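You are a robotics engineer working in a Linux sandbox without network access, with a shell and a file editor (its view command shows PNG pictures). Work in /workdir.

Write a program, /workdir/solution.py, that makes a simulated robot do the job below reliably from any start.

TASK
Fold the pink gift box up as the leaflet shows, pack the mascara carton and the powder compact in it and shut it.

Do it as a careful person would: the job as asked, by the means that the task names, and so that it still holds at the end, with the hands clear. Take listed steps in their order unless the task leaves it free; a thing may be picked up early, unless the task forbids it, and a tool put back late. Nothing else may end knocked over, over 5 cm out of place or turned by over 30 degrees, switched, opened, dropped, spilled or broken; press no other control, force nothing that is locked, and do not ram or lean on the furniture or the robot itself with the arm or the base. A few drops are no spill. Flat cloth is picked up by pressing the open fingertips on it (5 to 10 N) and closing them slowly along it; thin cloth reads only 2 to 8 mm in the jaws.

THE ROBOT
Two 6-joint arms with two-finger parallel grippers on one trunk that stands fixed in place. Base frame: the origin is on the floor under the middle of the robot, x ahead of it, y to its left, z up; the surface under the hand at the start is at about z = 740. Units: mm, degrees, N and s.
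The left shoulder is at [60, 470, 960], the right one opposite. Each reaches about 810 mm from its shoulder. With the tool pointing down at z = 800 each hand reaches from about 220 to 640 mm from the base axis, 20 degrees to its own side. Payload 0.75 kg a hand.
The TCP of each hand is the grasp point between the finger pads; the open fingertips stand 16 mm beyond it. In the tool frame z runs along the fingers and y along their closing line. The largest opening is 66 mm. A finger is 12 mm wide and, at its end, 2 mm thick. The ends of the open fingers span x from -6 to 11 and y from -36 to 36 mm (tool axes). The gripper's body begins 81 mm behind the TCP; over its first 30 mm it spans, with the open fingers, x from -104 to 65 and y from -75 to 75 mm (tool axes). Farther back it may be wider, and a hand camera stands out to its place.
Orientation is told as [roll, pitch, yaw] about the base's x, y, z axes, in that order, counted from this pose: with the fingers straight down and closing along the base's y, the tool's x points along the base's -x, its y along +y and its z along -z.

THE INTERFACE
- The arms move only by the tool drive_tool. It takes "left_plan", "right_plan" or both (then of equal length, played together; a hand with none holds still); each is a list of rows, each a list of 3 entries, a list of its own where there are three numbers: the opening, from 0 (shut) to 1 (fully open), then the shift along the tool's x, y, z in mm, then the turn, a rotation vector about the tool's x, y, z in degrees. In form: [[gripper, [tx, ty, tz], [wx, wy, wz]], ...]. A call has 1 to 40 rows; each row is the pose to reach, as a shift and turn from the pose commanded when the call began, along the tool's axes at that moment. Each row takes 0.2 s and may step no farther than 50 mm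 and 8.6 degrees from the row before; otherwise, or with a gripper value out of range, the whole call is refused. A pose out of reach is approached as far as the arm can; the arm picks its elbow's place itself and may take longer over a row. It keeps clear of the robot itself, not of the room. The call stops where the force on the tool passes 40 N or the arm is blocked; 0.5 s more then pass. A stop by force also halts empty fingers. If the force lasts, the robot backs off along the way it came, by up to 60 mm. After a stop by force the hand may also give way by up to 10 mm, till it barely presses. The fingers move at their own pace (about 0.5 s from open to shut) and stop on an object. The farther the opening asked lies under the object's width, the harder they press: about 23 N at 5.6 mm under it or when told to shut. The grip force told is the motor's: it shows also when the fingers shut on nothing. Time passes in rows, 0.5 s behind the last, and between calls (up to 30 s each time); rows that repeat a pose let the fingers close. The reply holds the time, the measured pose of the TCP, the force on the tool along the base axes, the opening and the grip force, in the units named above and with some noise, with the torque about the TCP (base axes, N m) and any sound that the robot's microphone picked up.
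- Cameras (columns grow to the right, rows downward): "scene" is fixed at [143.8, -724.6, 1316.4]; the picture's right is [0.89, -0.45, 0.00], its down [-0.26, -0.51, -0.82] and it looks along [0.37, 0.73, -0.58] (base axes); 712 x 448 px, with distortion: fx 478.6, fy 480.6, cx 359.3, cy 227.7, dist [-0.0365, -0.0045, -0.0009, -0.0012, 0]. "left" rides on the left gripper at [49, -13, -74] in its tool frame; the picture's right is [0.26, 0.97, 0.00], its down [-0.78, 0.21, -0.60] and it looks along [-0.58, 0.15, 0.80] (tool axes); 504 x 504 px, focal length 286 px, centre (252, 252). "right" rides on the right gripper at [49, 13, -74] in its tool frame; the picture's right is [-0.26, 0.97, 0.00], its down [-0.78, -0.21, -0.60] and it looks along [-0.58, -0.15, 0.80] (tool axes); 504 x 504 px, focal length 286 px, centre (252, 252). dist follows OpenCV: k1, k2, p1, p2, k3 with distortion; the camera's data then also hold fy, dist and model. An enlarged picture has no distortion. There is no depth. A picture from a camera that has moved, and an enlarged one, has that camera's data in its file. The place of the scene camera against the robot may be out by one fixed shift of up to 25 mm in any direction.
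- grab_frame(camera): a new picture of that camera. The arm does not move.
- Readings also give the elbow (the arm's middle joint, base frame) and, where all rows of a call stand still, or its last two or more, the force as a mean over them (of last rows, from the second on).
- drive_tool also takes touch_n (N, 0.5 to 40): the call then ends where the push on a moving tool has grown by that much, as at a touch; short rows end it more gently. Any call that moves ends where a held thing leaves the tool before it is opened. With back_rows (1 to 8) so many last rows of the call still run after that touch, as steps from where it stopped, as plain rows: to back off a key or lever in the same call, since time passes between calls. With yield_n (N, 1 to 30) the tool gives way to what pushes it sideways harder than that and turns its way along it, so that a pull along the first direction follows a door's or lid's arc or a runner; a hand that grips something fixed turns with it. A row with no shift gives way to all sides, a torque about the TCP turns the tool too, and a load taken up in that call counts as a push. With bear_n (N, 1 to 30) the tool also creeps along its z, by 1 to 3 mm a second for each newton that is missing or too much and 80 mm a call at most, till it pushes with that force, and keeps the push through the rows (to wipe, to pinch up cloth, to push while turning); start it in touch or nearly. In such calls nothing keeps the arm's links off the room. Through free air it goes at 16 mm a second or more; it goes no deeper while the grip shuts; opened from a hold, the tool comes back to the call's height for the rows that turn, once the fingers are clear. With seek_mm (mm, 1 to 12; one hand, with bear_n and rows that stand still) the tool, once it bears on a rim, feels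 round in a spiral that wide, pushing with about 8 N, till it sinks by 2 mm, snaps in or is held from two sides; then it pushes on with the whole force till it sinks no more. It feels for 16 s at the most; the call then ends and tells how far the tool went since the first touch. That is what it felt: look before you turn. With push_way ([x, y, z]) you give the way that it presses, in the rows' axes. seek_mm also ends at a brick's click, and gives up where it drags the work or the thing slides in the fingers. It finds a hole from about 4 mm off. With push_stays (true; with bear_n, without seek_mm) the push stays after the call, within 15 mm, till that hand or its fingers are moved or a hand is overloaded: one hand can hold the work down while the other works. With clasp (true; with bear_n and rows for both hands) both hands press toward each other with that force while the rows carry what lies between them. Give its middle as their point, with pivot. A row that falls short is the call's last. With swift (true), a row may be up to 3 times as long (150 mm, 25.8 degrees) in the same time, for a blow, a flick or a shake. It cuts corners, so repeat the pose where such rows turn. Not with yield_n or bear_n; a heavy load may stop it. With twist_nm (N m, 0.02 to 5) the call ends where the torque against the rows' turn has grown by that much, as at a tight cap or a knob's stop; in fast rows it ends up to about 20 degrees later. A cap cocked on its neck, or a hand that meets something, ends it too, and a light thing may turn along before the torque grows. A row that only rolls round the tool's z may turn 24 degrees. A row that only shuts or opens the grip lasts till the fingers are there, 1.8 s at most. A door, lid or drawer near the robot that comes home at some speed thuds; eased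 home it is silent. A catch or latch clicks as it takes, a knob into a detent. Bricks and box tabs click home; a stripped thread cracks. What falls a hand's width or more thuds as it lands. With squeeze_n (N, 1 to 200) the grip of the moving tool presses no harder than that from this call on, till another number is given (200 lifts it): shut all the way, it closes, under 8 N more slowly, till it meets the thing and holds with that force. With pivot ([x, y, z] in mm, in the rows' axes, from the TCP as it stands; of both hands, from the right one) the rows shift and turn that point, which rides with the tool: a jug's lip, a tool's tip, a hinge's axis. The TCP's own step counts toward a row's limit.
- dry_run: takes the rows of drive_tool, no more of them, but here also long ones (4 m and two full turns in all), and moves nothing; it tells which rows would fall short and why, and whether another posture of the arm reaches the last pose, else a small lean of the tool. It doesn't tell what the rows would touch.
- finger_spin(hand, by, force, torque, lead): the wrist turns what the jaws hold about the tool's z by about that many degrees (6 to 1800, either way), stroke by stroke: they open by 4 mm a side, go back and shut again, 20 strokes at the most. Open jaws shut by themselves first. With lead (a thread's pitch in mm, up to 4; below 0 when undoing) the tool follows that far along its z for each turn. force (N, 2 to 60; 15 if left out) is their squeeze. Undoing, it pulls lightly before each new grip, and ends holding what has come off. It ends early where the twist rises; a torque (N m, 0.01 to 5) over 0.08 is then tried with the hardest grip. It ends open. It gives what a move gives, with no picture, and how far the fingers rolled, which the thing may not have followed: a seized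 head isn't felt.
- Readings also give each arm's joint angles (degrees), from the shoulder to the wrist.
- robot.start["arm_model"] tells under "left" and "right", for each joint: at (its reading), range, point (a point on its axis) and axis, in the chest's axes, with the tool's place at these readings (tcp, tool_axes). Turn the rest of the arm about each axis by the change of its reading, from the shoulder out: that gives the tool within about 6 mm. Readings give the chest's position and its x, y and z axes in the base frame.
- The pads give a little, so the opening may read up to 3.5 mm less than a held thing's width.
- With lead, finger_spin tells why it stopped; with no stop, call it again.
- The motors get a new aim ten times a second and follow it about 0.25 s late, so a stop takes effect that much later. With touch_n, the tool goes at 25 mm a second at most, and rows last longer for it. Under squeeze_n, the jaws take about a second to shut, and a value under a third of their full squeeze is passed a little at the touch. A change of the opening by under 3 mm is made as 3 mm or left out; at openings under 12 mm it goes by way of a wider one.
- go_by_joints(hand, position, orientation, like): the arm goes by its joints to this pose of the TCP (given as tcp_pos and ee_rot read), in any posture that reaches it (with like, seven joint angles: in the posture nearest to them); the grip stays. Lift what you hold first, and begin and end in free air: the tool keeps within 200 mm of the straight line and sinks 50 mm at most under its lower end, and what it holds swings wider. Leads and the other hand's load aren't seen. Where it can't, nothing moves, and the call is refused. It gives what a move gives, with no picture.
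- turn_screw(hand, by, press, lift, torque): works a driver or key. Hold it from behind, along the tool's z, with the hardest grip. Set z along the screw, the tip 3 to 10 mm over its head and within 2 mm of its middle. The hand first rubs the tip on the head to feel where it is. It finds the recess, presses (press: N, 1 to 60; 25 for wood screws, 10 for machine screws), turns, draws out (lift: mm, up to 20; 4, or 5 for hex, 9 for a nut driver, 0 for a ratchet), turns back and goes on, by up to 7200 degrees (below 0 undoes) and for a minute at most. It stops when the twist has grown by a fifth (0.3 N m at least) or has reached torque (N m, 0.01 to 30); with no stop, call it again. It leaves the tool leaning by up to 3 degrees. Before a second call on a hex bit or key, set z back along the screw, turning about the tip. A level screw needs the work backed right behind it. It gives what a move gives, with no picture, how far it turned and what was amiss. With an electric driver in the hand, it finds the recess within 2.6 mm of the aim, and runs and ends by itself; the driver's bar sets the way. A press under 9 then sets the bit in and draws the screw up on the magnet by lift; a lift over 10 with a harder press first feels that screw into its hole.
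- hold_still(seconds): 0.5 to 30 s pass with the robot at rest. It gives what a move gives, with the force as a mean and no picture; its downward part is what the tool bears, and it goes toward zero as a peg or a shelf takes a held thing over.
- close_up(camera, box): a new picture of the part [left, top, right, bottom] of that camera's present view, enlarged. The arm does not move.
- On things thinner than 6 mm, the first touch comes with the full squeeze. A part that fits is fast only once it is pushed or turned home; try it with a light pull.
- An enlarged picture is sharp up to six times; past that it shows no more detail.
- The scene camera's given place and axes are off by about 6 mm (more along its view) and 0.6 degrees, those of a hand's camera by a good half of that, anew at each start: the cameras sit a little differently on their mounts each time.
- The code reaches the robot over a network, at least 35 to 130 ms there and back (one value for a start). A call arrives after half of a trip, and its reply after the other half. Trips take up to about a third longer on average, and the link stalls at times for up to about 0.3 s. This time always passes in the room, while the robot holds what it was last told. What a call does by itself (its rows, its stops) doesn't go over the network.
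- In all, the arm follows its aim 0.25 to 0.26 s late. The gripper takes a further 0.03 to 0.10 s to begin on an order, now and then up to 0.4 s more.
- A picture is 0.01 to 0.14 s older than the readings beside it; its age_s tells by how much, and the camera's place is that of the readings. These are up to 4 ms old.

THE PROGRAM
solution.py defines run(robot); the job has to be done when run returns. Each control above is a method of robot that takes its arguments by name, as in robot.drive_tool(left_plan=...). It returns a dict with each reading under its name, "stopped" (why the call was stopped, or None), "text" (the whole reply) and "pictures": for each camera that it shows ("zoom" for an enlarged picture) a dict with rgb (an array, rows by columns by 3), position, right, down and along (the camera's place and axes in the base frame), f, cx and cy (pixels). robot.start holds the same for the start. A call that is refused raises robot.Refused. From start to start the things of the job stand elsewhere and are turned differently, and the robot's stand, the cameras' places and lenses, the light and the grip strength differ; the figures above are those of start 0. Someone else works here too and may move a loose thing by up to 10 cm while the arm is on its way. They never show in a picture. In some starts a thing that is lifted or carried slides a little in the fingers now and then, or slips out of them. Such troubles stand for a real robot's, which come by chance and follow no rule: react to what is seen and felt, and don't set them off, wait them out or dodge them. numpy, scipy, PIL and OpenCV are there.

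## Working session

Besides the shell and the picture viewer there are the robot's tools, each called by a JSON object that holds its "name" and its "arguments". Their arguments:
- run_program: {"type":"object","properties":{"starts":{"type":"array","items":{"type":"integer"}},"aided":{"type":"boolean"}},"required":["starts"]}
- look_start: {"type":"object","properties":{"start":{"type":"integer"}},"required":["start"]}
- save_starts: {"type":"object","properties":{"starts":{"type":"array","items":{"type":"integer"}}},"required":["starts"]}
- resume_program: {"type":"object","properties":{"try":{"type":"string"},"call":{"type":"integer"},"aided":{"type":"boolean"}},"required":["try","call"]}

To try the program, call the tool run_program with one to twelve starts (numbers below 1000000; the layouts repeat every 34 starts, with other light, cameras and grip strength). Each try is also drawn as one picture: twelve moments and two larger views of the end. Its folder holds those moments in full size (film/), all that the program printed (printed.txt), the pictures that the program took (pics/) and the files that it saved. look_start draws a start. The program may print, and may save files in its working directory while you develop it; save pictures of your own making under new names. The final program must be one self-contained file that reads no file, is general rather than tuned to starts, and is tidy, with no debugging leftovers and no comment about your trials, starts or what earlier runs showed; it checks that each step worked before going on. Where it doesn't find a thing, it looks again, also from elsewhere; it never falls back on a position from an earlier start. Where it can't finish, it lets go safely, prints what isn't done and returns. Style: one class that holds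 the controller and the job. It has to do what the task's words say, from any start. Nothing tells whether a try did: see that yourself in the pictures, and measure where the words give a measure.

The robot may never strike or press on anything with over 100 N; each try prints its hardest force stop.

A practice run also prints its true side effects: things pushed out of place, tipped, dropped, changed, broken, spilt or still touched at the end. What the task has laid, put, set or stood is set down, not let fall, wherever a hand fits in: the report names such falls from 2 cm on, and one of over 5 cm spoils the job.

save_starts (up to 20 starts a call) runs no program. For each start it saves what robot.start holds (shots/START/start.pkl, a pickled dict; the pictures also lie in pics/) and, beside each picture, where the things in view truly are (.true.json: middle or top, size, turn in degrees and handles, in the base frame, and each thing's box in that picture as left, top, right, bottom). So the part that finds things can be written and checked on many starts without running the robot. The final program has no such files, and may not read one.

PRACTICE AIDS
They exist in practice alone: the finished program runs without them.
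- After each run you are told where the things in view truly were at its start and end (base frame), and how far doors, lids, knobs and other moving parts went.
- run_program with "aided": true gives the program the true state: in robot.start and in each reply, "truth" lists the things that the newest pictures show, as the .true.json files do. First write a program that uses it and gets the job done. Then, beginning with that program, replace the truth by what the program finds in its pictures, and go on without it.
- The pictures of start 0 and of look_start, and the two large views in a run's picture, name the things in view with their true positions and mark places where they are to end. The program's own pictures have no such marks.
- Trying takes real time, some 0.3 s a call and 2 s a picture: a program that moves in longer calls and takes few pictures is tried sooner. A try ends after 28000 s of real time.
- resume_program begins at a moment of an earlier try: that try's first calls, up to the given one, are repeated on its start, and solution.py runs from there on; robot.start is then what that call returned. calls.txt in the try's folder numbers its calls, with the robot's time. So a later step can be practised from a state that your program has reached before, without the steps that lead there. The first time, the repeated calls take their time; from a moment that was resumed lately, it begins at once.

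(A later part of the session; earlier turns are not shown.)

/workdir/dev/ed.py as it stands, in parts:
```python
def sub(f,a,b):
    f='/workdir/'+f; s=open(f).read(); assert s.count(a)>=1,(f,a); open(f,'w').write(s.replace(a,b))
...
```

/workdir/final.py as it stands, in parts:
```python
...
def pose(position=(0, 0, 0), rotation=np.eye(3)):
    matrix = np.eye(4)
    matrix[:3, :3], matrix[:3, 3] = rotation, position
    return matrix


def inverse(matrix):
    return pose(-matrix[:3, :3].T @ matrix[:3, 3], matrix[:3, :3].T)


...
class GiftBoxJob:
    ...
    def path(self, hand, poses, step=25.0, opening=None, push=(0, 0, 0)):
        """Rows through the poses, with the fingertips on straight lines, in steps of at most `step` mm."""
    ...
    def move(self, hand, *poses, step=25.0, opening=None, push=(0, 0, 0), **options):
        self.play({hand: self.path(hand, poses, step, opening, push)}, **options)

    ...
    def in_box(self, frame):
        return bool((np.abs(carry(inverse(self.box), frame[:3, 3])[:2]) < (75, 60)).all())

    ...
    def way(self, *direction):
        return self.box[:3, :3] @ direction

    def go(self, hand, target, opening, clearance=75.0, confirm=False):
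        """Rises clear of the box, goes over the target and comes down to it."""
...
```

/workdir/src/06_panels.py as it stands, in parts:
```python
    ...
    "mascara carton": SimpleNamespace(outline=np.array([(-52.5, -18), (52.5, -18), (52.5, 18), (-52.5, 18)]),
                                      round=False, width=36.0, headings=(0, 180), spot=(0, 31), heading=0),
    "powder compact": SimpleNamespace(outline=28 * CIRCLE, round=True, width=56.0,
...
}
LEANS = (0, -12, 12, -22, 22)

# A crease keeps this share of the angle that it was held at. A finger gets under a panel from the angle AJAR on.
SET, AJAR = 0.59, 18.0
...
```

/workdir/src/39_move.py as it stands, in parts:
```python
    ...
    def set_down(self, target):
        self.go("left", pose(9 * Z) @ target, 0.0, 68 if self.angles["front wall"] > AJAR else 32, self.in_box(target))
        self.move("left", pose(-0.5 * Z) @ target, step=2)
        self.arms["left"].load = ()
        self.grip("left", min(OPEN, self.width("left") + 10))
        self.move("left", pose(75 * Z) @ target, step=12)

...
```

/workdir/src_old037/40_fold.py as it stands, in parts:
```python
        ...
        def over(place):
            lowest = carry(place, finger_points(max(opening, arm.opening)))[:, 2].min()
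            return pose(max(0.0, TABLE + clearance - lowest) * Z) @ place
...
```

```bash
cd /workdir && cat src/40_fold.py
```

```text
    # ---------------------------------------------------------------- folding single panels

    def finger_at(self, hand, stance, finger):
        """Where in the box frame the place is that `put` would have set on its point."""
        return carry(inverse(self.box) @ self.tool(hand) @ inverse(self.put((0, 0, 0), stance, finger)) @ self.box,
                     (0, 0, 0))

    def upright(self, hand, outward, tilt):
        """The stance, and the finger, that sets the inner face of an open finger against an edge facing outward."""
        facing = np.degrees(np.arctan2(outward[1], outward[0]))
        toward_shoulder = inverse(self.box)[:2, :2] @ (-1, SIDE[hand])
        sign = 1 if np.linalg.det([toward_shoulder, outward[:2]]) > 0 else -1
        if abs(outward[0]) > 0.7:
            sign = -sign
        return (facing - 90 * sign, 0, sign * tilt), sign * OPEN / 2

    def lift(self, hand, hinge, spot, angle, force):
        """Raises a flat panel by the friction of a finger that pushes against its free edge, so that it stays ajar."""
        outward = PANELS[hinge].outward
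        edge, inward = np.array([*spot, 0]), -self.way(*outward)
        stance, finger = self.upright(hand, outward, 5)

        def at(point):
            return self.put(point, stance, finger)

        def contact():
            return table + np.clip((self.finger_at(hand, stance, finger) - edge) @ outward, -7, 1) * outward
        above = at(edge + 5 * outward + 7 * Z)
        self.go(hand, above, OPEN)
        for down in (5, 8, 11):
            rows = self.path(hand, [above, at(edge + 5 * outward)], 3)
            self.play({hand: rows + [(rows[-1][0], OPEN, -down * Z)]})
            table = self.finger_at(hand, stance, finger)[2] * Z
            self.play({hand: [(at(edge + away * outward + table), OPEN, share * inward - down * Z)
                              for away, share in ((4, 1), (2, 2), (0, 3), (-1, 4), (-1, 5))]})
            if self.finger_at(hand, stance, finger)[2] < table[2] + 1.3:
                break
        self.note("edge", down, table[2], self.finger_at(hand, stance, finger) - edge)
        self.play({hand: [(at(edge + contact()), OPEN, share * force * inward - down * Z) for share in (0.75, 1, 1)]})
        self.note("full", self.finger_at(hand, stance, finger) - edge)
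        rows, shift = [], contact()
        for share in np.linspace(0, 1, 36):
            fold = folded(hinge, {**self.angles, hinge: angle * np.interp(share, (0.1, 0.35, 1), (0, 0.1, 1))})
            push = -force * self.way(*unit(outward + fold[:3, :3] @ outward)) - down * ramp(share, 0.25, 0) * Z
            rows.append((at(carry(fold, edge) + shift), OPEN, push))
        self.play({hand: rows}, ease=0.15)
        self.note("top", self.finger_at(hand, stance, finger) - carry(fold, edge) - shift)
        self.wait(3)
        self.move(hand, at(carry(fold, edge + 9 * outward)), at(edge + 10 * outward + 45 * Z), step=6)
        self.report(hand, 'lifted')
        self.angles[hinge] = 20.0

    def push_over(self, hand, hinge, spot, angle, lean):
        """Hooks a finger behind a panel that stands ajar, bends it to the angle and lets the crease take a set.

        The finger passes over a panel that lies flat."""
        outward = PANELS[hinge].outward
        edge, first = np.array([*spot, 0]), min(self.angles[hinge], 45)
        stance, finger = self.upright(hand, outward, 10)
        rows = []
        for raised in np.linspace(first, angle, int((angle - first) / 5) + 2):
            fold = folded(hinge, {**self.angles, hinge: raised})
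            along = fold[:3, :3] @ outward
            below = unit(-Z - 0.25 * outward) if raised < 76 else -along
            tip = carry(fold, edge) + 11 * below
            tip = tip + max(0, 6.5 - tip[2]) * Z
            leaning = stance + np.interp(raised, (25, 80), (0, 1)) * np.array(lean)
            rows.append((self.put(tip, leaning, finger), OPEN, -np.interp(raised, (30, 60), (6, 0)) * self.way(*along)))
        self.go(hand, pose(self.way(*(8 * outward))) @ rows[0][0], OPEN, 30 if first < 30 else 75)
        self.move(hand, rows[0][0], step=3)
        self.play({hand: rows})
        self.settle({hand: 0})
        self.report(hand, 'over')
        self.wait(5)
        self.move(hand, *[row[0] for row in rows[:len(rows) // 3:-3]], step=12)
        self.angles[hinge] = SET * angle
        self.angles.update({name: SPLAY for name, panel in PANELS.items() if panel.parent == hinge})

    def fold_up(self, hinge, spot, hold, least, angle, lean=(0, 0, 0)):
        """Folds a panel up from the table with the right hand, till it stays at the least angle or more."""
        def once(attempt):
            self.hold("left", *hold)
            again = self.angles[hinge] > 0.75 * least
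            if not again:
                self.lift("right", hinge, spot, 36, LIFT_PUSHES[attempt])
            self.push_over("right", hinge, spot, angle + 5 * again, lean)
            self.look("right", *[name for name, panel in PANELS.items() if hinge in (name, panel.parent)])
        self.insist(f"the {hinge} isn't folded up", lambda: self.angles[hinge] >= least, once, len(LIFT_PUSHES),
                    [hinge])

    def fold_ear(self, hand, name, hold, least, angle):
        """Bends an ear in from outside, till it stays at the least angle or more.

        The push begins low down and with a finger's flat inner face, so that the side wall doesn't give way."""
        sign, end = np.sign(PANELS[name].shape[0])
        outer = -sign * SIDE[hand]

        def row(turned, astride):
            opening = float(np.interp(turned, (0, 70), (OPEN, 28))) * astride
            stance = (90 * SIDE[hand], -23, outer * np.interp(turned, (40, 90), (7, 0)))
            spot = (sign * np.interp(turned, (60, 120), (93, 104)), end * np.interp(turned, (-30, 30), (96, 110)))
            return self.against(name, {name: turned}, spot, stance, opening, outer * opening / 2), opening, 0 * Z

        def once(attempt):
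            hold()
            first, last = self.angles[name] - 16, angle + 5 * attempt
            rows = [row(turned, first < 15) for turned in np.linspace(first, last, int((last - first) / 5))]
            self.go(hand, *rows[0][:2])
            self.play({hand: rows})
            self.report(hand, 'over')
            self.wait(5)
            self.play({hand: [row(turned, first < 15) for turned in np.linspace(last, 65, 10)]})
            self.angles[name] = SET * angle
            self.look(hand, name, PANELS[name].parent)
        self.insist(f"the {name} isn't folded in", lambda: self.angles[name] >= least, once, 4, [name])

    # ---------------------------------------------------------------- the front wall

    def hook(self, along, height, tilt):
        return self.put((0, along, height), (0, 0, -tilt), -25)

    def raise_front(self, attempt):
        """Gets a finger under the inner wall's edge, and raises the front wall so that it stays slanting."""
        hand = "left"
        self.hold("right", *BEHIND)
        if self.angles["wall top"] + self.angles["front wall"] < AJAR:
            self.lift(hand, "wall top", (0, -181.4), 55, LIFT_PUSHES[attempt])
        arc = [self.hook(-66.6 - radius * np.cos(np.radians(wall)), 1.5 + radius * np.sin(np.radians(wall)), 38)
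               for wall, radius in np.linspace((3, 106), (100, 88), 21)]
        self.go(hand, self.hook(-188, 7, 38), 50.0, 30)
        self.move(hand, *arc, step=6)
        self.report(hand, 'wall up')
        self.wait(4)
        self.move(hand, *arc[:7:-2], self.hook(-190, 70, 38), step=15)
        self.angles["front wall"] = 48.0
        self.look(hand, "front wall", "wall top")

    def square_sides(self):
        """Nudges both side walls upright, so that the front ears lie low enough for the wall to roll over them."""
        for name, sign in (("far side", -1), ("near side", 1)):
            arc = [self.against(name, {name: angle}, (sign * 120, -30), (90, -23, 0), 50.0, -sign * 25)
                   for angle in range(66, 100, 4)]
            self.go("left", arc[0], 50.0)
            self.move("left", *arc, arc[-1], arc[-1], *arc[::-2], step=4)
            self.angles[name] = 89.0
            self.report("left", 'square')

    def roll_front(self, attempt):
        """Rolls the inner wall over the front ears, and pinches and presses it till its tabs are in their slots.

        One finger curls the inner wall close to its crease, while the other keeps the front wall upright."""
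        hand = "left"

        def row(curl, opening=None):
            top = np.interp(curl, (57, 88, 114, 142), (40, 71, 92, 96))
            fold = folded("inner wall", {"front wall": 89, "wall top": top, "inner wall": curl - top})
            tip = carry(fold, (0, -121.6 - np.interp(curl, (60, 106, 130, 160), (23, 20, 46, 53)), 0))
            tilt = np.interp(curl, (60, 100, 106, 160), (45, 25, 25, 0))
            force = np.interp(curl, (60, 75, 106, 125), (3, 8, 12, 0))
            opening = opening or max((tip[1] + 69) / np.cos(np.radians(tilt)), 14)
            return self.put(tip, (0, 0, -tilt), opening / 2), opening, force * self.way(*fold[:3, 2])

        def pinch(tilt, height=24):
            return self.put((0, -68.1 + self.width(hand) / 2, height), (0, 0, -tilt))
        self.hold("right", *BEHIND)
        self.square_sides()
        cup = row(60, 56.0)[0]
        approach = [pose(self.way(0, *shift)) @ cup for shift in ((-112, -7), (-62, 8), (-18, 11), (-6, 6), (0, 0))]
        self.go(hand, approach[0], 56.0, 110)
        rows = self.path(hand, approach, 7) + [row(60, 47.0), row(60, 38.0)] + [row(curl) for curl in range(61, 107, 3)]
        self.play({hand: rows})
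        self.report(hand, 'over')
        if self.error(hand)[2] > 15:
            self.play({hand: rows[::-1]})
            raise self.Halted("the inner wall doesn't roll over the ears")
        self.play({hand: [row(curl) for curl in range(109, 161, 3)]})
        self.report(hand, 'down')
        self.play({"right": [(self.arms["right"].aim, 0.0, -16 * Z)]})
        self.play({hand: [(pinch(0), 0.0, 0 * Z)] * 5})
        self.report(hand, 'pinch')
        for tilt in (8, -6, 6, -6, 8, -8):
            if self.width(hand) < 11:
                break
            self.move(hand, pinch(tilt), step=3)
            self.report(hand, 'rock')
        self.move(hand, pinch(-3), step=3)
        self.report(hand, 'back')
        self.play({hand: [(pinch(-3, height), 0.0, -down * Z) for height, down in np.linspace((24, 5), (10, 18), 10)]},
                  squeeze_n=10)
        self.report(hand, 'slid')
        self.wait(3)
        self.play({hand: [(self.tool(hand), 0.0, -down * Z) for down in (12, 9, 6, 3, 0)]}, ease=0.2)
        self.grip(hand, 34.0, squeeze_n=200)
        self.report(hand, 'open')
        self.angles.update({"front wall": 89.5, "wall top": 80.0, "inner wall": 100.0})
        self.look(hand, "front wall")
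        self.doubled = self.angles["front wall"] > 80
        if not self.doubled:
            self.angles.update({"front wall": 50.0, "wall top": 42.0, "inner wall": 62.0})
            self.look(hand, *FRONT)

    def seat_tabs(self):
        """Presses on top of the double front wall, so that its tabs go all the way home."""
        self.withdraw("right")
        top = self.put((0, -57, 59), (90, -15, 0))
        self.go("left", pose(6 * Z) @ top, 0.0)
        self.play({"left": [(top, 0.0, -down * Z) for down in np.linspace(0, 24, 8)]})
        self.report("left", 'top')
        self.wait(4)
        self.leave("left")

    # ---------------------------------------------------------------- the lid

    def behind_lid(self, wall, along):
        return self.against("lid", {"back wall": wall}, (0, 121.5 + along), (0, 0, 45), 14.0, -7.0, length=12)

    def square_ears(self):
        """Nudges both back ears in with the open fingers, so that they don't hold the back wall down."""
        behind, beyond = (self.put((0, along, 24), (-90, -28, 0)) for along in (100, 60))
        self.go("right", behind, OPEN)
        self.move("right", beyond, beyond, step=4)
        self.report("right", 'ears')
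        self.move("right", behind, step=8)

    def raise_lid(self, attempt):
        """Takes the flap and raises the back wall by it, then pushes it upright, so that the lid stays slanting."""
        hand = "right"

        def at(wall):
            flap = np.interp(wall, (25, 58), (self.angles["flap"], 50))
            point = carry(folded("flap", {"back wall": wall, "lid": 0, "flap": flap}), (0, 263, BOARD / 2))
            return self.put(point, (0, 0, 90 - wall - flap))
        self.bring(self.station)
        self.take_front()
        self.square_ears()
        self.go(hand, pose(-40 * at(0)[:3, 2]) @ at(0), 30.0)
        self.angles.update({"back wall": 41.0, "lid": 0.0})
        self.move(hand, at(0), step=8)
        self.grip(hand, 0.0)
        self.move(hand, *[at(wall) for wall in np.linspace(0, 58, 20)[1:]], step=12)
        self.wait(3)
        self.move(hand, *[at(wall) for wall in np.linspace(58, 34, 6)[1:]], step=15)
        self.grip(hand, 34.0)
        self.move(hand, pose(-45 * at(34)[:3, 2]) @ at(34), step=12)
        self.report(hand, 'let go')
        arc = [self.behind_lid(wall, 100) for wall in np.linspace(17, 93, 23)]
        self.move(hand, self.put((0, 270, 160), (0, 0, 30)), self.put((0, 260, 58), (0, 0, 40)), opening=14.0)
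        self.move(hand, *arc, step=15)
        self.report(hand, 'upright')
        self.wait(4)
        self.move(hand, *arc[:2:-2], step=18)
        self.report(hand, 'let go')
        self.move(hand, self.put((0, 262, 78), (0, 0, 45)))
        self.grip("left", 34.0)
        self.look("left", "back wall")

    def close_lid(self, attempt):
        """Bends the lid over with one hand, and tucks the flap in with the other."""
        pusher, tucker = "right", "left"

        def on_lid(lid, along=40):
            tip = carry(folded("lid", {"back wall": 90, "lid": lid}), (0, 121.5 + along, 0))
            tilt = np.interp(lid, (55, 75), (45, 35))
            opening = float(np.clip((70 - tip[1]) / np.cos(np.radians(tilt)), 14, OPEN))
            return self.put(tip, (0, 0, tilt), -opening / 2), opening, 0 * Z

        def on_flap(lid, flap, gap=0.0):
            angles = {"back wall": 90, "lid": lid, "flap": flap}
            return self.against("flap", angles, (0, 269), (90, -48, 0), 0.0, gap=gap), 0.0, 0 * Z

        def in_front(along, height, lean=-48):
            return self.put((0, along, height), (90, lean, 0))

        def press(height, force):
            self.move(tucker, in_front(-42, height, -20), step=4, push=-force * Z)
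            self.report(tucker, 'pressed')
            return self.error(tucker)[2]

        # The tucking hand backs the front wall while the other one bends the lid till the wings are in.
        # A lid that is bent already is pushed at its crease, or its wings would come down on the ears.
        if attempt and self.angles["back wall"] + self.angles["lid"] < 135:
            self.bring(self.station)
        self.go(tucker, in_front(-80, 48), 0.0, 90)
        self.move(tucker, in_front(-71, 48), step=4)
        lid = self.angles["lid"] = min(self.angles["lid"], 45)
        alongs = (100, 40) if lid < 20 else (8, 6)
        behind = [self.behind_lid(wall, np.interp(wall, (45, 88), alongs)) for wall in np.linspace(25, 90, 19)]
        self.go(pusher, self.put((0, 262, 78), (0, 0, 45)), 14.0, 30)
        self.move(pusher, *behind, step=12)
        self.report(pusher, 'upright')
        self.play({pusher: [on_lid(*step) for step in np.linspace((lid + 4, alongs[1]), (58, 40), 15)]})
        self.report(pusher, 'over')
        self.spans["lid"] = (30, 95)
        if self.error(pusher)[2] > 7.5 + 2 * attempt:
            self.move(pusher, *behind[::-2], step=12)
            raise self.Halted("the wings don't go in")

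        # It then bends the flap in, guides it behind the front wall, and presses the lid, which goes home only so.
        self.move(tucker, in_front(-115, 70), step=12)
        for bend in FLAP_BENDS:
            flap = self.angles["flap"]
            self.move(tucker, in_front(-110, 140), on_flap(58, flap, 14)[0], step=12)
            self.play({tucker: [on_flap(58, angle) for angle in np.linspace(flap - 15, bend, 20)]})
            self.report(tucker, 'flap in')
            self.play({tucker: [on_flap(lid, bend) for lid in np.linspace(60, 75, 9)],
                       pusher: [on_lid(lid) for lid in np.linspace(61, 86, 12)]})
            self.report(pusher, 'tucked')
            self.report(tucker, 'tucked')
            self.move(tucker, pose(self.way(0, -25, 15)) @ self.arms[tucker].aim, in_front(-75, 118, -30),
                      in_front(-40, 108, -20), step=8)
            if press(82, 0) < 7 and press(62, 4) < -2:
                break
            self.move(tucker, in_front(-42, 150, -20), step=8)
            self.play({pusher: [on_lid(lid) for lid in np.linspace(82, 54, 8)]})
            self.report(pusher, 'back')
            self.angles["flap"] = 30.0

        # It lets go after the other hand.
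        self.wait(5)
        self.move(pusher, pose(self.way(0, 30, 40)) @ self.arms[pusher].aim, self.put((0, 190, 220), (0, 0, 35)),
                  step=15)
        self.withdraw(pusher)
        self.move(tucker, pose(30 * Z) @ self.arms[tucker].aim, step=5)
        self.move(tucker, in_front(-150, 130, -20), step=15)
        self.angles.update({"back wall": 88.0, "lid": 92.0, "flap": 86.0})
        self.wait(5)
        self.look("left", "lid", "back wall")
```

```bash
cd /workdir && cat src/38_poses.py && cat dev/ed.py && sed -n 60,184p src/20_ctrl.py
```

```text
    # ---------------------------------------------------------------- poses at the box

    def put(self, point, stance, finger=0.0, frame=None):
        """The tool pose with the fingertips on a point of the box frame.

        The stance is the heading of the hand's camera side, the lean toward that side, and the lean to the left
        of it. `finger` picks a place to the left of the middle between the fingertips."""
        frame = self.box if frame is None else frame
        local = frame[:3, :3] @ turn(Z, stance[0]) @ turn(Y, stance[1]) @ turn(X, -stance[2])
        rotation = np.column_stack([local[:, 0], -local[:, 1], -local[:, 2]])
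        return placed(carry(frame, point) - finger * local[:, 1], rotation)

    def against(self, name, angles, spot, stance, opening, finger=0.0, gap=0.0, length=80.0):
        """The tool pose that touches a panel's outer face near a spot, when the panels have these angles.

        Only so much of the fingers' length counts, and only the chosen finger if there is one."""
        fold = folded(name, {**self.angles, **angles})
        target = self.put(carry(fold, (*spot, 0)), stance, finger)
        points = finger_points(opening)
        points = points[(points[:, 2] > TIP[2] - length) & (points[:, 1] * finger <= 0)]
        points, shape = carry(inverse(self.box @ fold) @ target, points), PANELS[name].shape
        over = ((points[:, :2] > shape.min(0)) & (points[:, :2] < shape.max(0))).all(1)
        return pose(-(points[over, 2].max() + gap) * (self.box @ fold)[:3, 2]) @ target

    def way(self, *direction):
        return self.box[:3, :3] @ direction

    def go(self, hand, target, opening, clearance=75.0, confirm=False):
        """Rises clear of the box, goes over the target and comes down to it."""
        arm = self.arms[hand]
        arm.watching = arm.holding = False
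        for other in HANDS:
            if self.arms[other].watching:
                self.withdraw(other)

        def rise(place):
            return max(0.0, clearance - self.height(hand, place, max(opening, arm.opening))) * Z
        if rise(arm.aim).any():
            self.move(hand, pose(rise(arm.aim)) @ arm.aim, step=15)
        for _ in range(2):
            if arm.adrift:
                self.anchor(hand)
            self.play({hand: self.swing(hand, pose(rise(target)) @ target, opening)})
            if np.linalg.norm(self.error(hand)) < 6:
                break
            self.note("adrift", self.error(hand))
            arm.adrift = True
        if confirm:
            self.confirm(hand)
        if rise(target).any():
            self.move(hand, target, step=15)

    def withdraw(self, hand):
        self.go(hand, self.rest(hand), OPEN, 110)

    def press(self, hand, spot, stance, opening, force, frame=None):
        """Presses a spot of the blank down on the table, unless the hand does so already."""
        arm = self.arms[hand]
        target = self.put((*spot, BOARD + 5 * abs(np.sin(np.radians(stance[1])))), stance, frame=frame)
        if not arm.push.any() or np.linalg.norm((arm.aim - target)[:3, 3]) > 10:
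            self.go(hand, pose(8 * Z) @ target, opening, confirm=True)
            pushes = [(target, opening, -share * force * Z) for share in (0.5, 1)]
            self.play({hand: self.path(hand, [target], 3) + pushes})
            arm.holding = True
        elif arm.push[2] > 1 - force:
            self.play({hand: [(arm.aim, opening, -force * Z)] * 2})

    def hold(self, hand, *how):
        """Holds the box down for the other hand's work, once it lies about where that work needs it."""
        if not self.lies_at(self.station, 2.5):
            self.bring(self.station)
        self.press(hand, *how)

    def leave(self, hand):
        self.move(hand, pose(10 * Z) @ self.arms[hand].aim, step=4)

    def insist(self, what, done, action, tries=4, panels=()):
        """Repeats an action till it is seen to have worked; the panels are those that it moves."""
        self.spans.update({name: PANELS[name].span for name in panels})
        for attempt in range(tries):
            if done():
                return
            try:
                action(attempt)
            except self.Halted as reason:
                print(f"{what}: {reason}")
                self.let_go()
                self.look("right", *panels)
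        if not done():
            raise self.Stuck(what)

    def let_go(self):
        """Opens the hands, draws them out along their fingers and takes them back; one that holds the box down last."""
        lid_up = self.angles["back wall"] > AJAR
        for hand in sorted(HANDS, key=lambda hand: self.arms[hand].holding):
            arm = self.arms[hand]
            with suppress(self.Halted):
                self.grip(hand, max(arm.opening, min(OPEN, self.width(hand) + 12) * (not arm.holding)), squeeze_n=200)
            arm.load = ()
            for _ in range(8 if lid_up else 3):
                if arm.aim[2, 3] < TABLE + (210 if lid_up else 110):
                    with suppress(self.Halted):
                        self.move(hand, arm.aim @ pose(-20 * Z), step=8)
            with suppress(self.Halted):
                self.withdraw(hand)
def sub(f,a,b):
    f='/workdir/'+f; s=open(f).read(); assert s.count(a)>=1,(f,a); open(f,'w').write(s.replace(a,b))
def between(f,a,b,new):
    f='/workdir/'+f; s=open(f).read(); i=s.index(a); j=s.index(b,i) if b else len(s); open(f,'w').write(s[:i]+new+s[j:])
        with suppress(self.robot.Refused):
            self.reply = self.robot.go_by_joints(hand=hand, position=command[:3, 3].tolist(),
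                                                 orientation=angles.tolist())
            arm.joints, arm.command, arm.aim, arm.adrift = joints, command, self.tool_at(hand, joints), False

    @staticmethod
    def lead(arm, joints):
        """How far each joint's command has to lie ahead of the joint, for its sag and its friction."""
        points = forward(arm.chain, joints)[1]
        reach = np.linalg.norm((points[4] - points[1])[:2]) / 100
        sag = np.array([0, 0.3 - 0.38 * reach, -0.3, 0, 0, 0])
        friction = np.array([0.2, 0.3 + 0.18 * reach, 0.45, 0.2, 0.26, 0.22])
        return sag + friction * arm.sliding

    def row(self, hand, arm, ease, target, opening, push):
        """One row for drive_tool that brings the tool to the target; `arm` is the arm's state as the plan has it."""
        joints, miss = self.joints_for(hand, target, arm.joints)
        if miss > 3:
            raise self.Halted(f"the {hand} hand can't reach {np.round(target[:3, 3])}")
        tool, points, axes = forward(arm.chain, joints)
        strain = np.cross(axes, carry(tool, TIP) - points) @ push / 1000 / STIFFNESS
        step = joints + strain - arm.joints - arm.strain
        arm.sliding = arm.sliding + (np.sign(step) - arm.sliding) * np.minimum(ease, np.abs(step) / 0.08)
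        arm.joints, arm.strain, arm.aim, arm.opening, arm.push = joints, strain, target, opening, np.array(push)
        command = forward(arm.chain, joints + strain + self.lead(arm, joints))[0]
        change = inverse(arm.command) @ command
        excess = max(np.linalg.norm(change[:3, 3]) / 49, np.linalg.norm(rotation_vector(change)) / 8.4)
        arm.command = blend(arm.command, command, 1 / excess, np.zeros(3)) if excess > 1 else command
        relative = inverse(self.arms[hand].command) @ arm.command
        return [float(np.clip(opening / OPEN, 0, 1)), relative[:3, 3].tolist(), rotation_vector(relative).tolist()]

    def play(self, paths, ease=1.0, **options):
        """Plays lists of (pose, opening, push), one for each hand, together; a short list waits at its end.

        With an ease under 1 the joints' friction is made up for bit by bit, so that the tool starts without a jerk."""
        first, length = 0, max(len(path) for path in paths.values())
        while first < length:
            arms, last = {hand: copy(self.arms[hand]) for hand in paths}, min(first + 40, length)
            plans = {f"{hand}_plan": [self.row(hand, arms[hand], ease, *path[min(k, len(path) - 1)])
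                                      for k in range(first, last)] for hand, path in paths.items()}
            self.reply = self.robot.drive_tool(**plans, **options)
            for hand, arm in arms.items():
                vars(self.arms[hand]).update(vars(arm))
            stopped = self.reply["stopped"]
            if stopped:
                resting = {hand: [(arm.aim, arm.opening, arm.push)] for hand, arm in self.arms.items()
                           if hand not in paths and arm.push.any()}
                for hand in HANDS:
                    self.adopt(hand)
                if len(self.arms["left"].load) or "left the tool" not in stopped:
                    raise self.Halted(stopped)
                last, paths = first + int(re.search(r"row (\d+)", stopped)[1]) - 1, {**paths, **resting}
            first = last

    def adopt(self, hand):
        """After a stop the robot holds each arm where it is, and counts further rows from there."""
        arm = self.arms[hand]
        arm.joints, arm.aim, arm.adrift = self.read_joints(hand), self.tool(hand), True
        arm.strain, arm.push, arm.sliding = np.zeros(6), np.zeros(3), np.zeros(6)
        arm.command = forward(arm.chain, arm.joints + self.lead(arm, arm.joints))[0]

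    def path(self, hand, poses, step=25.0, opening=None, push=(0, 0, 0)):
        """Rows through the poses, with the fingertips on straight lines, in steps of at most `step` mm."""
        arm = self.arms[hand]
        opening = arm.opening if opening is None else opening
        rows, last = [], arm.aim
        for target in poses:
            distance = np.linalg.norm(carry(target, TIP) - carry(last, TIP))
            angle = np.linalg.norm(rotation_vector(inverse(last) @ target))
            count = max(1, int(np.ceil(max(distance / step, angle / min(6.0, step)) - 0.01)))
            rows += [(blend(last, target, k / count), opening, push) for k in range(1, count + 1)]
            last = target
        return rows

    def reaches(self, hand, target):
        """The joint angles for a pose that the arm reaches with some room to spare, else None."""
        arm = self.arms[hand]
        for near in (arm.joints, arm.joints * (1, 1, 1, 0, 1, 0)):
            joints, miss = self.joints_for(hand, target, near)
            _, points, _ = forward(arm.chain, joints + arm.offsets)
            room = np.minimum(joints - arm.chain.range[:, 0], arm.chain.range[:, 1] - joints).min()
            if miss < 0.5 and room > 3 and np.linalg.norm(points[4] - points[1]) < 596 and abs(joints[4]) > 10:
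                return joints
        return None

    def swing(self, hand, target, opening=None):
        """Rows that take the tool to the target through free air, joint by joint, but never lower than the ends."""
        arm = self.arms[hand]
        joints = self.reaches(hand, target)
        if joints is None:
            raise self.Halted(f"the {hand} hand can't reach {np.round(target[:3, 3])}")
        poses = [self.tool_at(hand, arm.joints + share * (joints - arm.joints)) for share in np.linspace(0, 1, 7)]
        heights = np.array([self.height(hand, place, arm.opening) for place in poses])
        rises = np.maximum(heights[[0, -1]].min() - heights, 0)
        return self.path(hand, [pose(rise * Z) @ place for place, rise in zip(poses[1:], rises[1:])], 35.0, opening)

    def height(self, hand, place, opening):
        """How high above the table the fingers, and what they carry, are with the tool at this place."""
        return carry(place, [*finger_points(opening), *self.arms[hand].load])[:, 2].min() - TABLE

    def move(self, hand, *poses, step=25.0, opening=None, push=(0, 0, 0), **options):
        self.play({hand: self.path(hand, poses, step, opening, push)}, **options)

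    def grip(self, hand, opening, **options):
        arm = self.arms[hand]
        self.play({hand: [(arm.aim, opening, arm.push)] * 3}, **options)

    def settle(self, errors, axes=(1, 1, 1)):
        """Adds to the hands' pushes till they are no farther off their aims than by the given errors."""
        for _ in range(3):
            lags = {hand: np.clip(error - self.error(hand), -6, 6) * axes for hand, error in errors.items()}
            if max(np.linalg.norm(lag) for lag in lags.values()) > 1.5:
                self.play({hand: [(self.arms[hand].aim, self.arms[hand].opening, self.arms[hand].push + 0.7 * lag)] * 2
                           for hand, lag in lags.items()})

    def wait(self, seconds):
        self.reply = self.robot.hold_still(seconds=seconds)

    def width(self, hand):
        return self.reply[f"{hand}_width"]

    def error(self, hand, part=TIP):
        """How far a part of the tool is from where it is meant to be."""
        return carry(self.tool(hand), part) - carry(self.arms[hand].aim, part)
```

```bash
cd /workdir && cp -r src src_old073 && python3 - <<'E'
import sys; sys.path.insert(0,'dev')
from ed import *
sub('src/06_panels.py','spot=(0, 31)','spot=(0, 37)')
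sub('src/06_panels.py','LEANS = (0, -12, 12, -22, 22)\n','LEANS = (0, -12, 12, -22, 22)\nCLEAR_OF_EARS = 29.0\n')
sub('src/39_move.py','''        self.go("left", pose(9 * Z) @ target, 0.0, 68 if self.angles["front wall"] > AJAR else 32, self.in_box(target))
        self.move("left", pose(-0.5 * Z) @ target, step=2)
''','''        """Lowers the held thing to the target; in the box it goes down clear of the back ears, and then moves over."""
        boxed = self.in_box(target)
        entry = pose(self.way(0, boxed * min(0, CLEAR_OF_EARS - (inverse(self.box) @ target)[1, 3]), 9)) @ target
        self.go("left", entry, 0.0, 68 if self.angles["front wall"] > AJAR else 32, boxed)
        self.move("left", pose(7 * Z) @ target, pose(-0.5 * Z) @ target, step=2)
''')
E
grep -n "def in_box" -A4 src/*.py; python3 dev/build.py && cp final.py solution.py && diff good_073.py solution.py; awk 'length>120' solution.py | wc -l
```

```text
src/35_survey.py:196:    def in_box(self, frame):
src/35_survey.py-197-        return bool((np.abs(carry(inverse(self.box), frame[:3, 3])[:2]) < (75, 60)).all())
src/35_survey.py-198-
src/35_survey.py-199-    def find_thing(self, name, pictures=()):
src/35_survey.py-200-        """Looks for the thing in the pictures; then where it was, where the scene camera sees it, and all around."""
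once ['__init__'] 1691 lines
90c90
<                                       round=False, width=36.0, headings=(0, 180), spot=(0, 31), heading=0),
---
>                                       round=False, width=36.0, headings=(0, 180), spot=(0, 37), heading=0),
94a95
> CLEAR_OF_EARS = 29.0
1264,1265c1265,1269
<         self.go("left", pose(9 * Z) @ target, 0.0, 68 if self.angles["front wall"] > AJAR else 32, self.in_box(target))
<         self.move("left", pose(-0.5 * Z) @ target, step=2)
---
>         """Lowers the held thing to the target; in the box it goes down clear of the back ears, and then moves over."""
>         boxed = self.in_box(target)
>         entry = pose(self.way(0, boxed * min(0, CLEAR_OF_EARS - (inverse(self.box) @ target)[1, 3]), 9)) @ target
>         self.go("left", entry, 0.0, 68 if self.angles["front wall"] > AJAR else 32, boxed)
>         self.move("left", pose(7 * Z) @ target, pose(-0.5 * Z) @ target, step=2)
0
```

{"name": "run_program", "arguments": {"starts": [172,176,178,179,180,181,184,186,187,188,189,190]}}

```text
start 172: the program ran to its end; ended at 1009 s after 461 calls; force stops 0; side effects: none; picture: runs/074_start172/film.png
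truly, at the start (base frame, mm): pink gift box middle [418.0, -45.0, 741.0], turned -149.0 degrees; mascara carton middle [593.0, 157.0, 749.0], turned -128.0 degrees; pink gift box inside top [419.0, -47.0, 743.0], turned -149.0 degrees; powder compact middle [377.0, 197.0, 749.0], turned 96.0 degrees; yellow square bead middle [506.0, 360.0, 752.0], turned -90.0 degrees; gold flat bead middle [456.0, 360.0, 750.0], turned -90.0 degrees; teal round bead middle [456.0, 410.0, 753.0], turned -90.0 degrees; white round bead middle [506.0, 410.0, 753.0], turned -90.0 degrees; pink square bead middle [556.0, 360.0, 752.0], turned -90.0 degrees; charm ring middle [556.0, 410.0, 762.0], turned -90.0 degrees; charm pin middle [526.0, 510.0, 813.0], turned -90.0 degrees; pink gift box right side middle [324.0, -101.0, 741.0], turned to -0.0 degrees (shut 90.0, open 0.0); pink gift box right back ear middle [371.0, -181.0, 741.0], turned to 0.0 degrees (shut 90.0, open 0.0); pink gift box right front ear middle [277.0, -21.0, 741.0], turned to -0.0 degrees (shut 90.0, open 0.0); pink gift box back wall middle [466.0, -127.0, 741.0], turned to -0.0 degrees (shut 90.0, open 0.0); pink gift box right lid wing middle [429.0, -255.0, 741.0], turned to 0.0 degrees (shut 90.0, open 0.0)
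truly, at the end (base frame, mm): pink gift box middle [389.0, 5.0, 741.0], turned -180.0 degrees; pink gift box inside top [389.0, 3.0, 743.0], turned -180.0 degrees; gold flat bead middle [456.0, 360.0, 750.0], turned -90.0 degrees; pink gift box wall top middle [389.0, 68.0, 796.0], turned to 91.4 degrees (shut 90.0, open 0.0); teal round bead middle [456.0, 410.0, 753.0], turned -90.0 degrees; pink gift box front wall middle [389.0, 72.0, 769.0], turned to 89.5 degrees (shut 90.0, open 0.0); pink gift box back wall middle [390.0, -63.0, 769.0], turned to 87.8 degrees (shut 90.0, open 0.0); pink gift box inner wall middle [389.0, 65.0, 769.0], turned to 87.9 degrees (shut 90.0, open 0.0); yellow square bead middle [506.0, 360.0, 752.0], turned -90.0 degrees; pink gift box lid flap middle [389.0, 60.0, 770.0], turned to 85.8 degrees (shut 90.0, open 0.0); white round bead middle [506.0, 410.0, 753.0], turned -90.0 degrees; pink gift box lid middle [389.0, -2.0, 794.0], turned to 94.0 degrees (shut 90.0, open 0.0); pink gift box right lid wing middle [314.0, -1.0, 774.0], turned to 94.7 degrees (shut 90.0, open 0.0); teal bottle cap middle [431.0, -515.0, 758.0], turned -90.0 degrees; pink gift box right side middle [308.0, 4.0, 769.0], turned to 91.1 degrees (shut 90.0, open 0.0); pink square bead middle [556.0, 360.0, 752.0], turned -90.0 degrees
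truly, parts that move: pink gift box right side turns from 90 (shut) to 0 (open) degrees: -0 at the start, -0.1 to 158.3 on the way, 91.1 at the end; pink gift box right back ear turns from 90 (shut) to 0 (open) degrees: 0 at the start, -69.8 to 148 on the way, 89.5 at the end; pink gift box right front ear turns from 90 (shut) to 0 (open) degrees: -0 at the start, -69.9 to 150.4 on the way, 89.6 at the end; pink gift box back wall turns from 90 (shut) to 0 (open) degrees: -0 at the start, -0.9 to 90.5 on the way, 87.8 at the end; pink gift box right lid wing turns from 90 (shut) to 0 (open) degrees: 0 at the start, 0 to 161 on the way, 94.7 at the end; pink gift box inner wall turns from 90 (shut) to 0 (open) degrees: -0 at the start, -1.4 to 105 on the way, 87.9 at the end; pink gift box front wall turns from 90 (shut) to 0 (open) degrees: -0 at the start, -0 to 90.4 on the way, 89.5 at the end; pink gift box wall top turns from 90 (shut) to 0 (open) degrees: -0 at the start, -0 to 98 on the way, 91.4 at the end
The box is folded, packed and shut.

start 176: the program ran to its end; ended at 1060 s after 483 calls; force stops 0; side effects: none; picture: runs/074_start176/film.png
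truly, at the start (base frame, mm): pink gift box middle [394.0, -92.0, 741.0], turned 171.0 degrees; mascara carton middle [564.0, 151.0, 749.0], turned 103.0 degrees; pink gift box inside top [393.0, -94.0, 743.0], turned 171.0 degrees; powder compact middle [374.0, 149.0, 749.0], turned 151.0 degrees; pink gift box right side middle [286.0, -76.0, 741.0], turned to -0.0 degrees (shut 90.0, open 0.0); pink gift box right back ear middle [272.0, -168.0, 741.0], turned to 0.0 degrees (shut 90.0, open 0.0); pink gift box back wall middle [380.0, -185.0, 741.0], turned to -0.0 degrees (shut 90.0, open 0.0); pink gift box right front ear middle [299.0, 16.0, 741.0], turned to -0.0 degrees (shut 90.0, open 0.0); pink gift box front wall middle [407.0, 1.0, 741.0], turned to -0.0 degrees (shut 90.0, open 0.0); pink gift box wall top middle [412.0, 32.0, 741.0], turned to -0.0 degrees (shut 90.0, open 0.0); pink gift box left side middle [502.0, -108.0, 741.0], turned to -0.0 degrees (shut 90.0, open 0.0); pink gift box right lid wing middle [270.0, -262.0, 741.0], turned to 0.0 degrees (shut 90.0, open 0.0); pink gift box lid middle [366.0, -273.0, 741.0], turned to -0.0 degrees (shut 90.0, open 0.0); pink gift box left back ear middle [488.0, -200.0, 741.0], turned to 0.0 degrees (shut 90.0, open 0.0); pink gift box inner wall middle [417.0, 62.0, 741.0], turned to -0.0 degrees (shut 90.0, open 0.0); pink gift box left front ear middle [515.0, -17.0, 741.0], turned to -0.0 degrees (shut 90.0, open 0.0)
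truly, at the end (base frame, mm): pink gift box middle [398.0, 2.0, 741.0], turned -180.0 degrees; pink gift box inside top [398.0, 0.0, 743.0], turned -180.0 degrees; gold flat bead middle [406.0, 410.0, 750.0], turned -90.0 degrees; pink gift box wall top middle [397.0, 65.0, 797.0], turned to 83.5 degrees (shut 90.0, open 0.0); teal bottle cap middle [381.0, -465.0, 758.0], turned -90.0 degrees; yellow square bead middle [456.0, 410.0, 752.0], turned -90.0 degrees; teal round bead middle [406.0, 460.0, 753.0], turned -90.0 degrees; pink gift box front wall middle [397.0, 69.0, 769.0], turned to 89.5 degrees (shut 90.0, open 0.0); pink gift box inner wall middle [397.0, 62.0, 770.0], turned to 95.7 degrees (shut 90.0, open 0.0); pink gift box lid flap middle [397.0, 57.0, 770.0], turned to 86.0 degrees (shut 90.0, open 0.0); purple bottle cap middle [446.0, -465.0, 758.0], turned -90.0 degrees; pink gift box back wall middle [398.0, -66.0, 769.0], turned to 87.8 degrees (shut 90.0, open 0.0); white round bead middle [456.0, 460.0, 753.0], turned -90.0 degrees; pink square bead middle [506.0, 410.0, 752.0], turned -90.0 degrees; purple perfume bottle middle [381.0, -535.0, 771.0], turned -90.0 degrees; pink gift box lid middle [398.0, -5.0, 795.0], turned to 93.8 degrees (shut 90.0, open 0.0)
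truly, parts that move: pink gift box right side turns from 90 (shut) to 0 (open) degrees: -0 at the start, -0 to 158.2 on the way, 91 at the end; pink gift box right back ear turns from 90 (shut) to 0 (open) degrees: 0 at the start, -69.3 to 148 on the way, 89.5 at the end; pink gift box back wall turns from 90 (shut) to 0 (open) degrees: -0 at the start, -0.5 to 90.5 on the way, 87.8 at the end; pink gift box right front ear turns from 90 (shut) to 0 (open) degrees: -0 at the start, -69.3 to 146.7 on the way, 89.6 at the end; pink gift box front wall turns from 90 (shut) to 0 (open) degrees: -0 at the start, -0 to 90.4 on the way, 89.5 at the end; pink gift box wall top turns from 90 (shut) to 0 (open) degrees: -0 at the start, -0 to 98.5 on the way, 83.5 at the end; pink gift box left side turns from 90 (shut) to 0 (open) degrees: -0 at the start, -0 to 159.1 on the way, 91.3 at the end; pink gift box right lid wing turns from 90 (shut) to 0 (open) degrees: 0 at the start, 0 to 159.8 on the way, 93.7 at the end
The box is folded, packed and shut.

start 178: the program ran to its end; ended at 1142 s after 520 calls; force stops 0; side effects: none; picture: runs/074_start178/film.png
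truly, at the start (base frame, mm): pink gift box middle [445.0, -58.0, 741.0], turned 158.0 degrees; mascara carton middle [600.0, 162.0, 749.0], turned -52.0 degrees; pink gift box inside top [445.0, -60.0, 743.0], turned 158.0 degrees; powder compact middle [361.0, 198.0, 749.0], turned -68.0 degrees; gold flat bead middle [456.0, 360.0, 750.0], turned -90.0 degrees; pink gift box right back ear middle [309.0, -103.0, 741.0], turned to 0.0 degrees (shut 90.0, open 0.0); yellow square bead middle [506.0, 360.0, 752.0], turned -90.0 degrees; pink gift box back wall middle [410.0, -146.0, 741.0], turned to -0.0 degrees (shut 90.0, open 0.0); pink gift box right lid wing middle [285.0, -194.0, 741.0], turned to 0.0 degrees (shut 90.0, open 0.0); pink gift box right front ear middle [379.0, 68.0, 741.0], turned to -0.0 degrees (shut 90.0, open 0.0); pink gift box right side middle [344.0, -17.0, 741.0], turned to -0.0 degrees (shut 90.0, open 0.0); teal round bead middle [456.0, 410.0, 753.0], turned -90.0 degrees; pink gift box inner wall middle [504.0, 86.0, 741.0], turned to -0.0 degrees (shut 90.0, open 0.0); pink gift box lid middle [376.0, -228.0, 741.0], turned to -0.0 degrees (shut 90.0, open 0.0); pink square bead middle [556.0, 360.0, 752.0], turned -90.0 degrees; pink gift box wall top middle [492.0, 58.0, 741.0], turned to -0.0 degrees (shut 90.0, open 0.0)
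truly, at the end (base frame, mm): pink gift box middle [391.0, -2.0, 741.0], turned -179.0 degrees; pink gift box inside top [391.0, -4.0, 743.0], turned -179.0 degrees; gold flat bead middle [456.0, 360.0, 750.0], turned -90.0 degrees; pink gift box wall top middle [389.0, 61.0, 797.0], turned to 87.9 degrees (shut 90.0, open 0.0); teal round bead middle [456.0, 410.0, 753.0], turned -90.0 degrees; pink gift box front wall middle [389.0, 65.0, 769.0], turned to 89.5 degrees (shut 90.0, open 0.0); pink gift box back wall middle [392.0, -70.0, 769.0], turned to 87.8 degrees (shut 90.0, open 0.0); pink gift box inner wall middle [389.0, 57.0, 770.0], turned to 91.4 degrees (shut 90.0, open 0.0); yellow square bead middle [506.0, 360.0, 752.0], turned -90.0 degrees; pink gift box lid flap middle [389.0, 53.0, 770.0], turned to 86.2 degrees (shut 90.0, open 0.0); white round bead middle [506.0, 410.0, 753.0], turned -90.0 degrees; pink gift box lid middle [391.0, -9.0, 795.0], turned to 93.6 degrees (shut 90.0, open 0.0); pink gift box right lid wing middle [316.0, -8.0, 775.0], turned to 97.2 degrees (shut 90.0, open 0.0); teal bottle cap middle [431.0, -515.0, 758.0], turned -90.0 degrees; pink gift box right side middle [310.0, -4.0, 769.0], turned to 91.3 degrees (shut 90.0, open 0.0); pink square bead middle [556.0, 360.0, 752.0], turned -90.0 degrees
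truly, parts that move: pink gift box right back ear turns from 90 (shut) to 0 (open) degrees: 0 at the start, -70.6 to 149.3 on the way, 89.5 at the end; pink gift box back wall turns from 90 (shut) to 0 (open) degrees: -0 at the start, -0.6 to 90.5 on the way, 87.8 at the end; pink gift box right lid wing turns from 90 (shut) to 0 (open) degrees: 0 at the start, 0 to 164 on the way, 97.2 at the end; pink gift box right front ear turns from 90 (shut) to 0 (open) degrees: -0 at the start, -70.7 to 147.2 on the way, 89.6 at the end; pink gift box right side turns from 90 (shut) to 0 (open) degrees: -0 at the start, -0 to 158.6 on the way, 91.3 at the end; pink gift box inner wall turns from 90 (shut) to 0 (open) degrees: -0 at the start, -0 to 106.5 on the way, 91.4 at the end; pink gift box lid turns from 90 (shut) to 0 (open) degrees: -0 at the start, -0.2 to 93.6 on the way, 93.6 at the end; pink gift box wall top turns from 90 (shut) to 0 (open) degrees: -0 at the start, -0 to 97.5 on the way, 87.9 at the end
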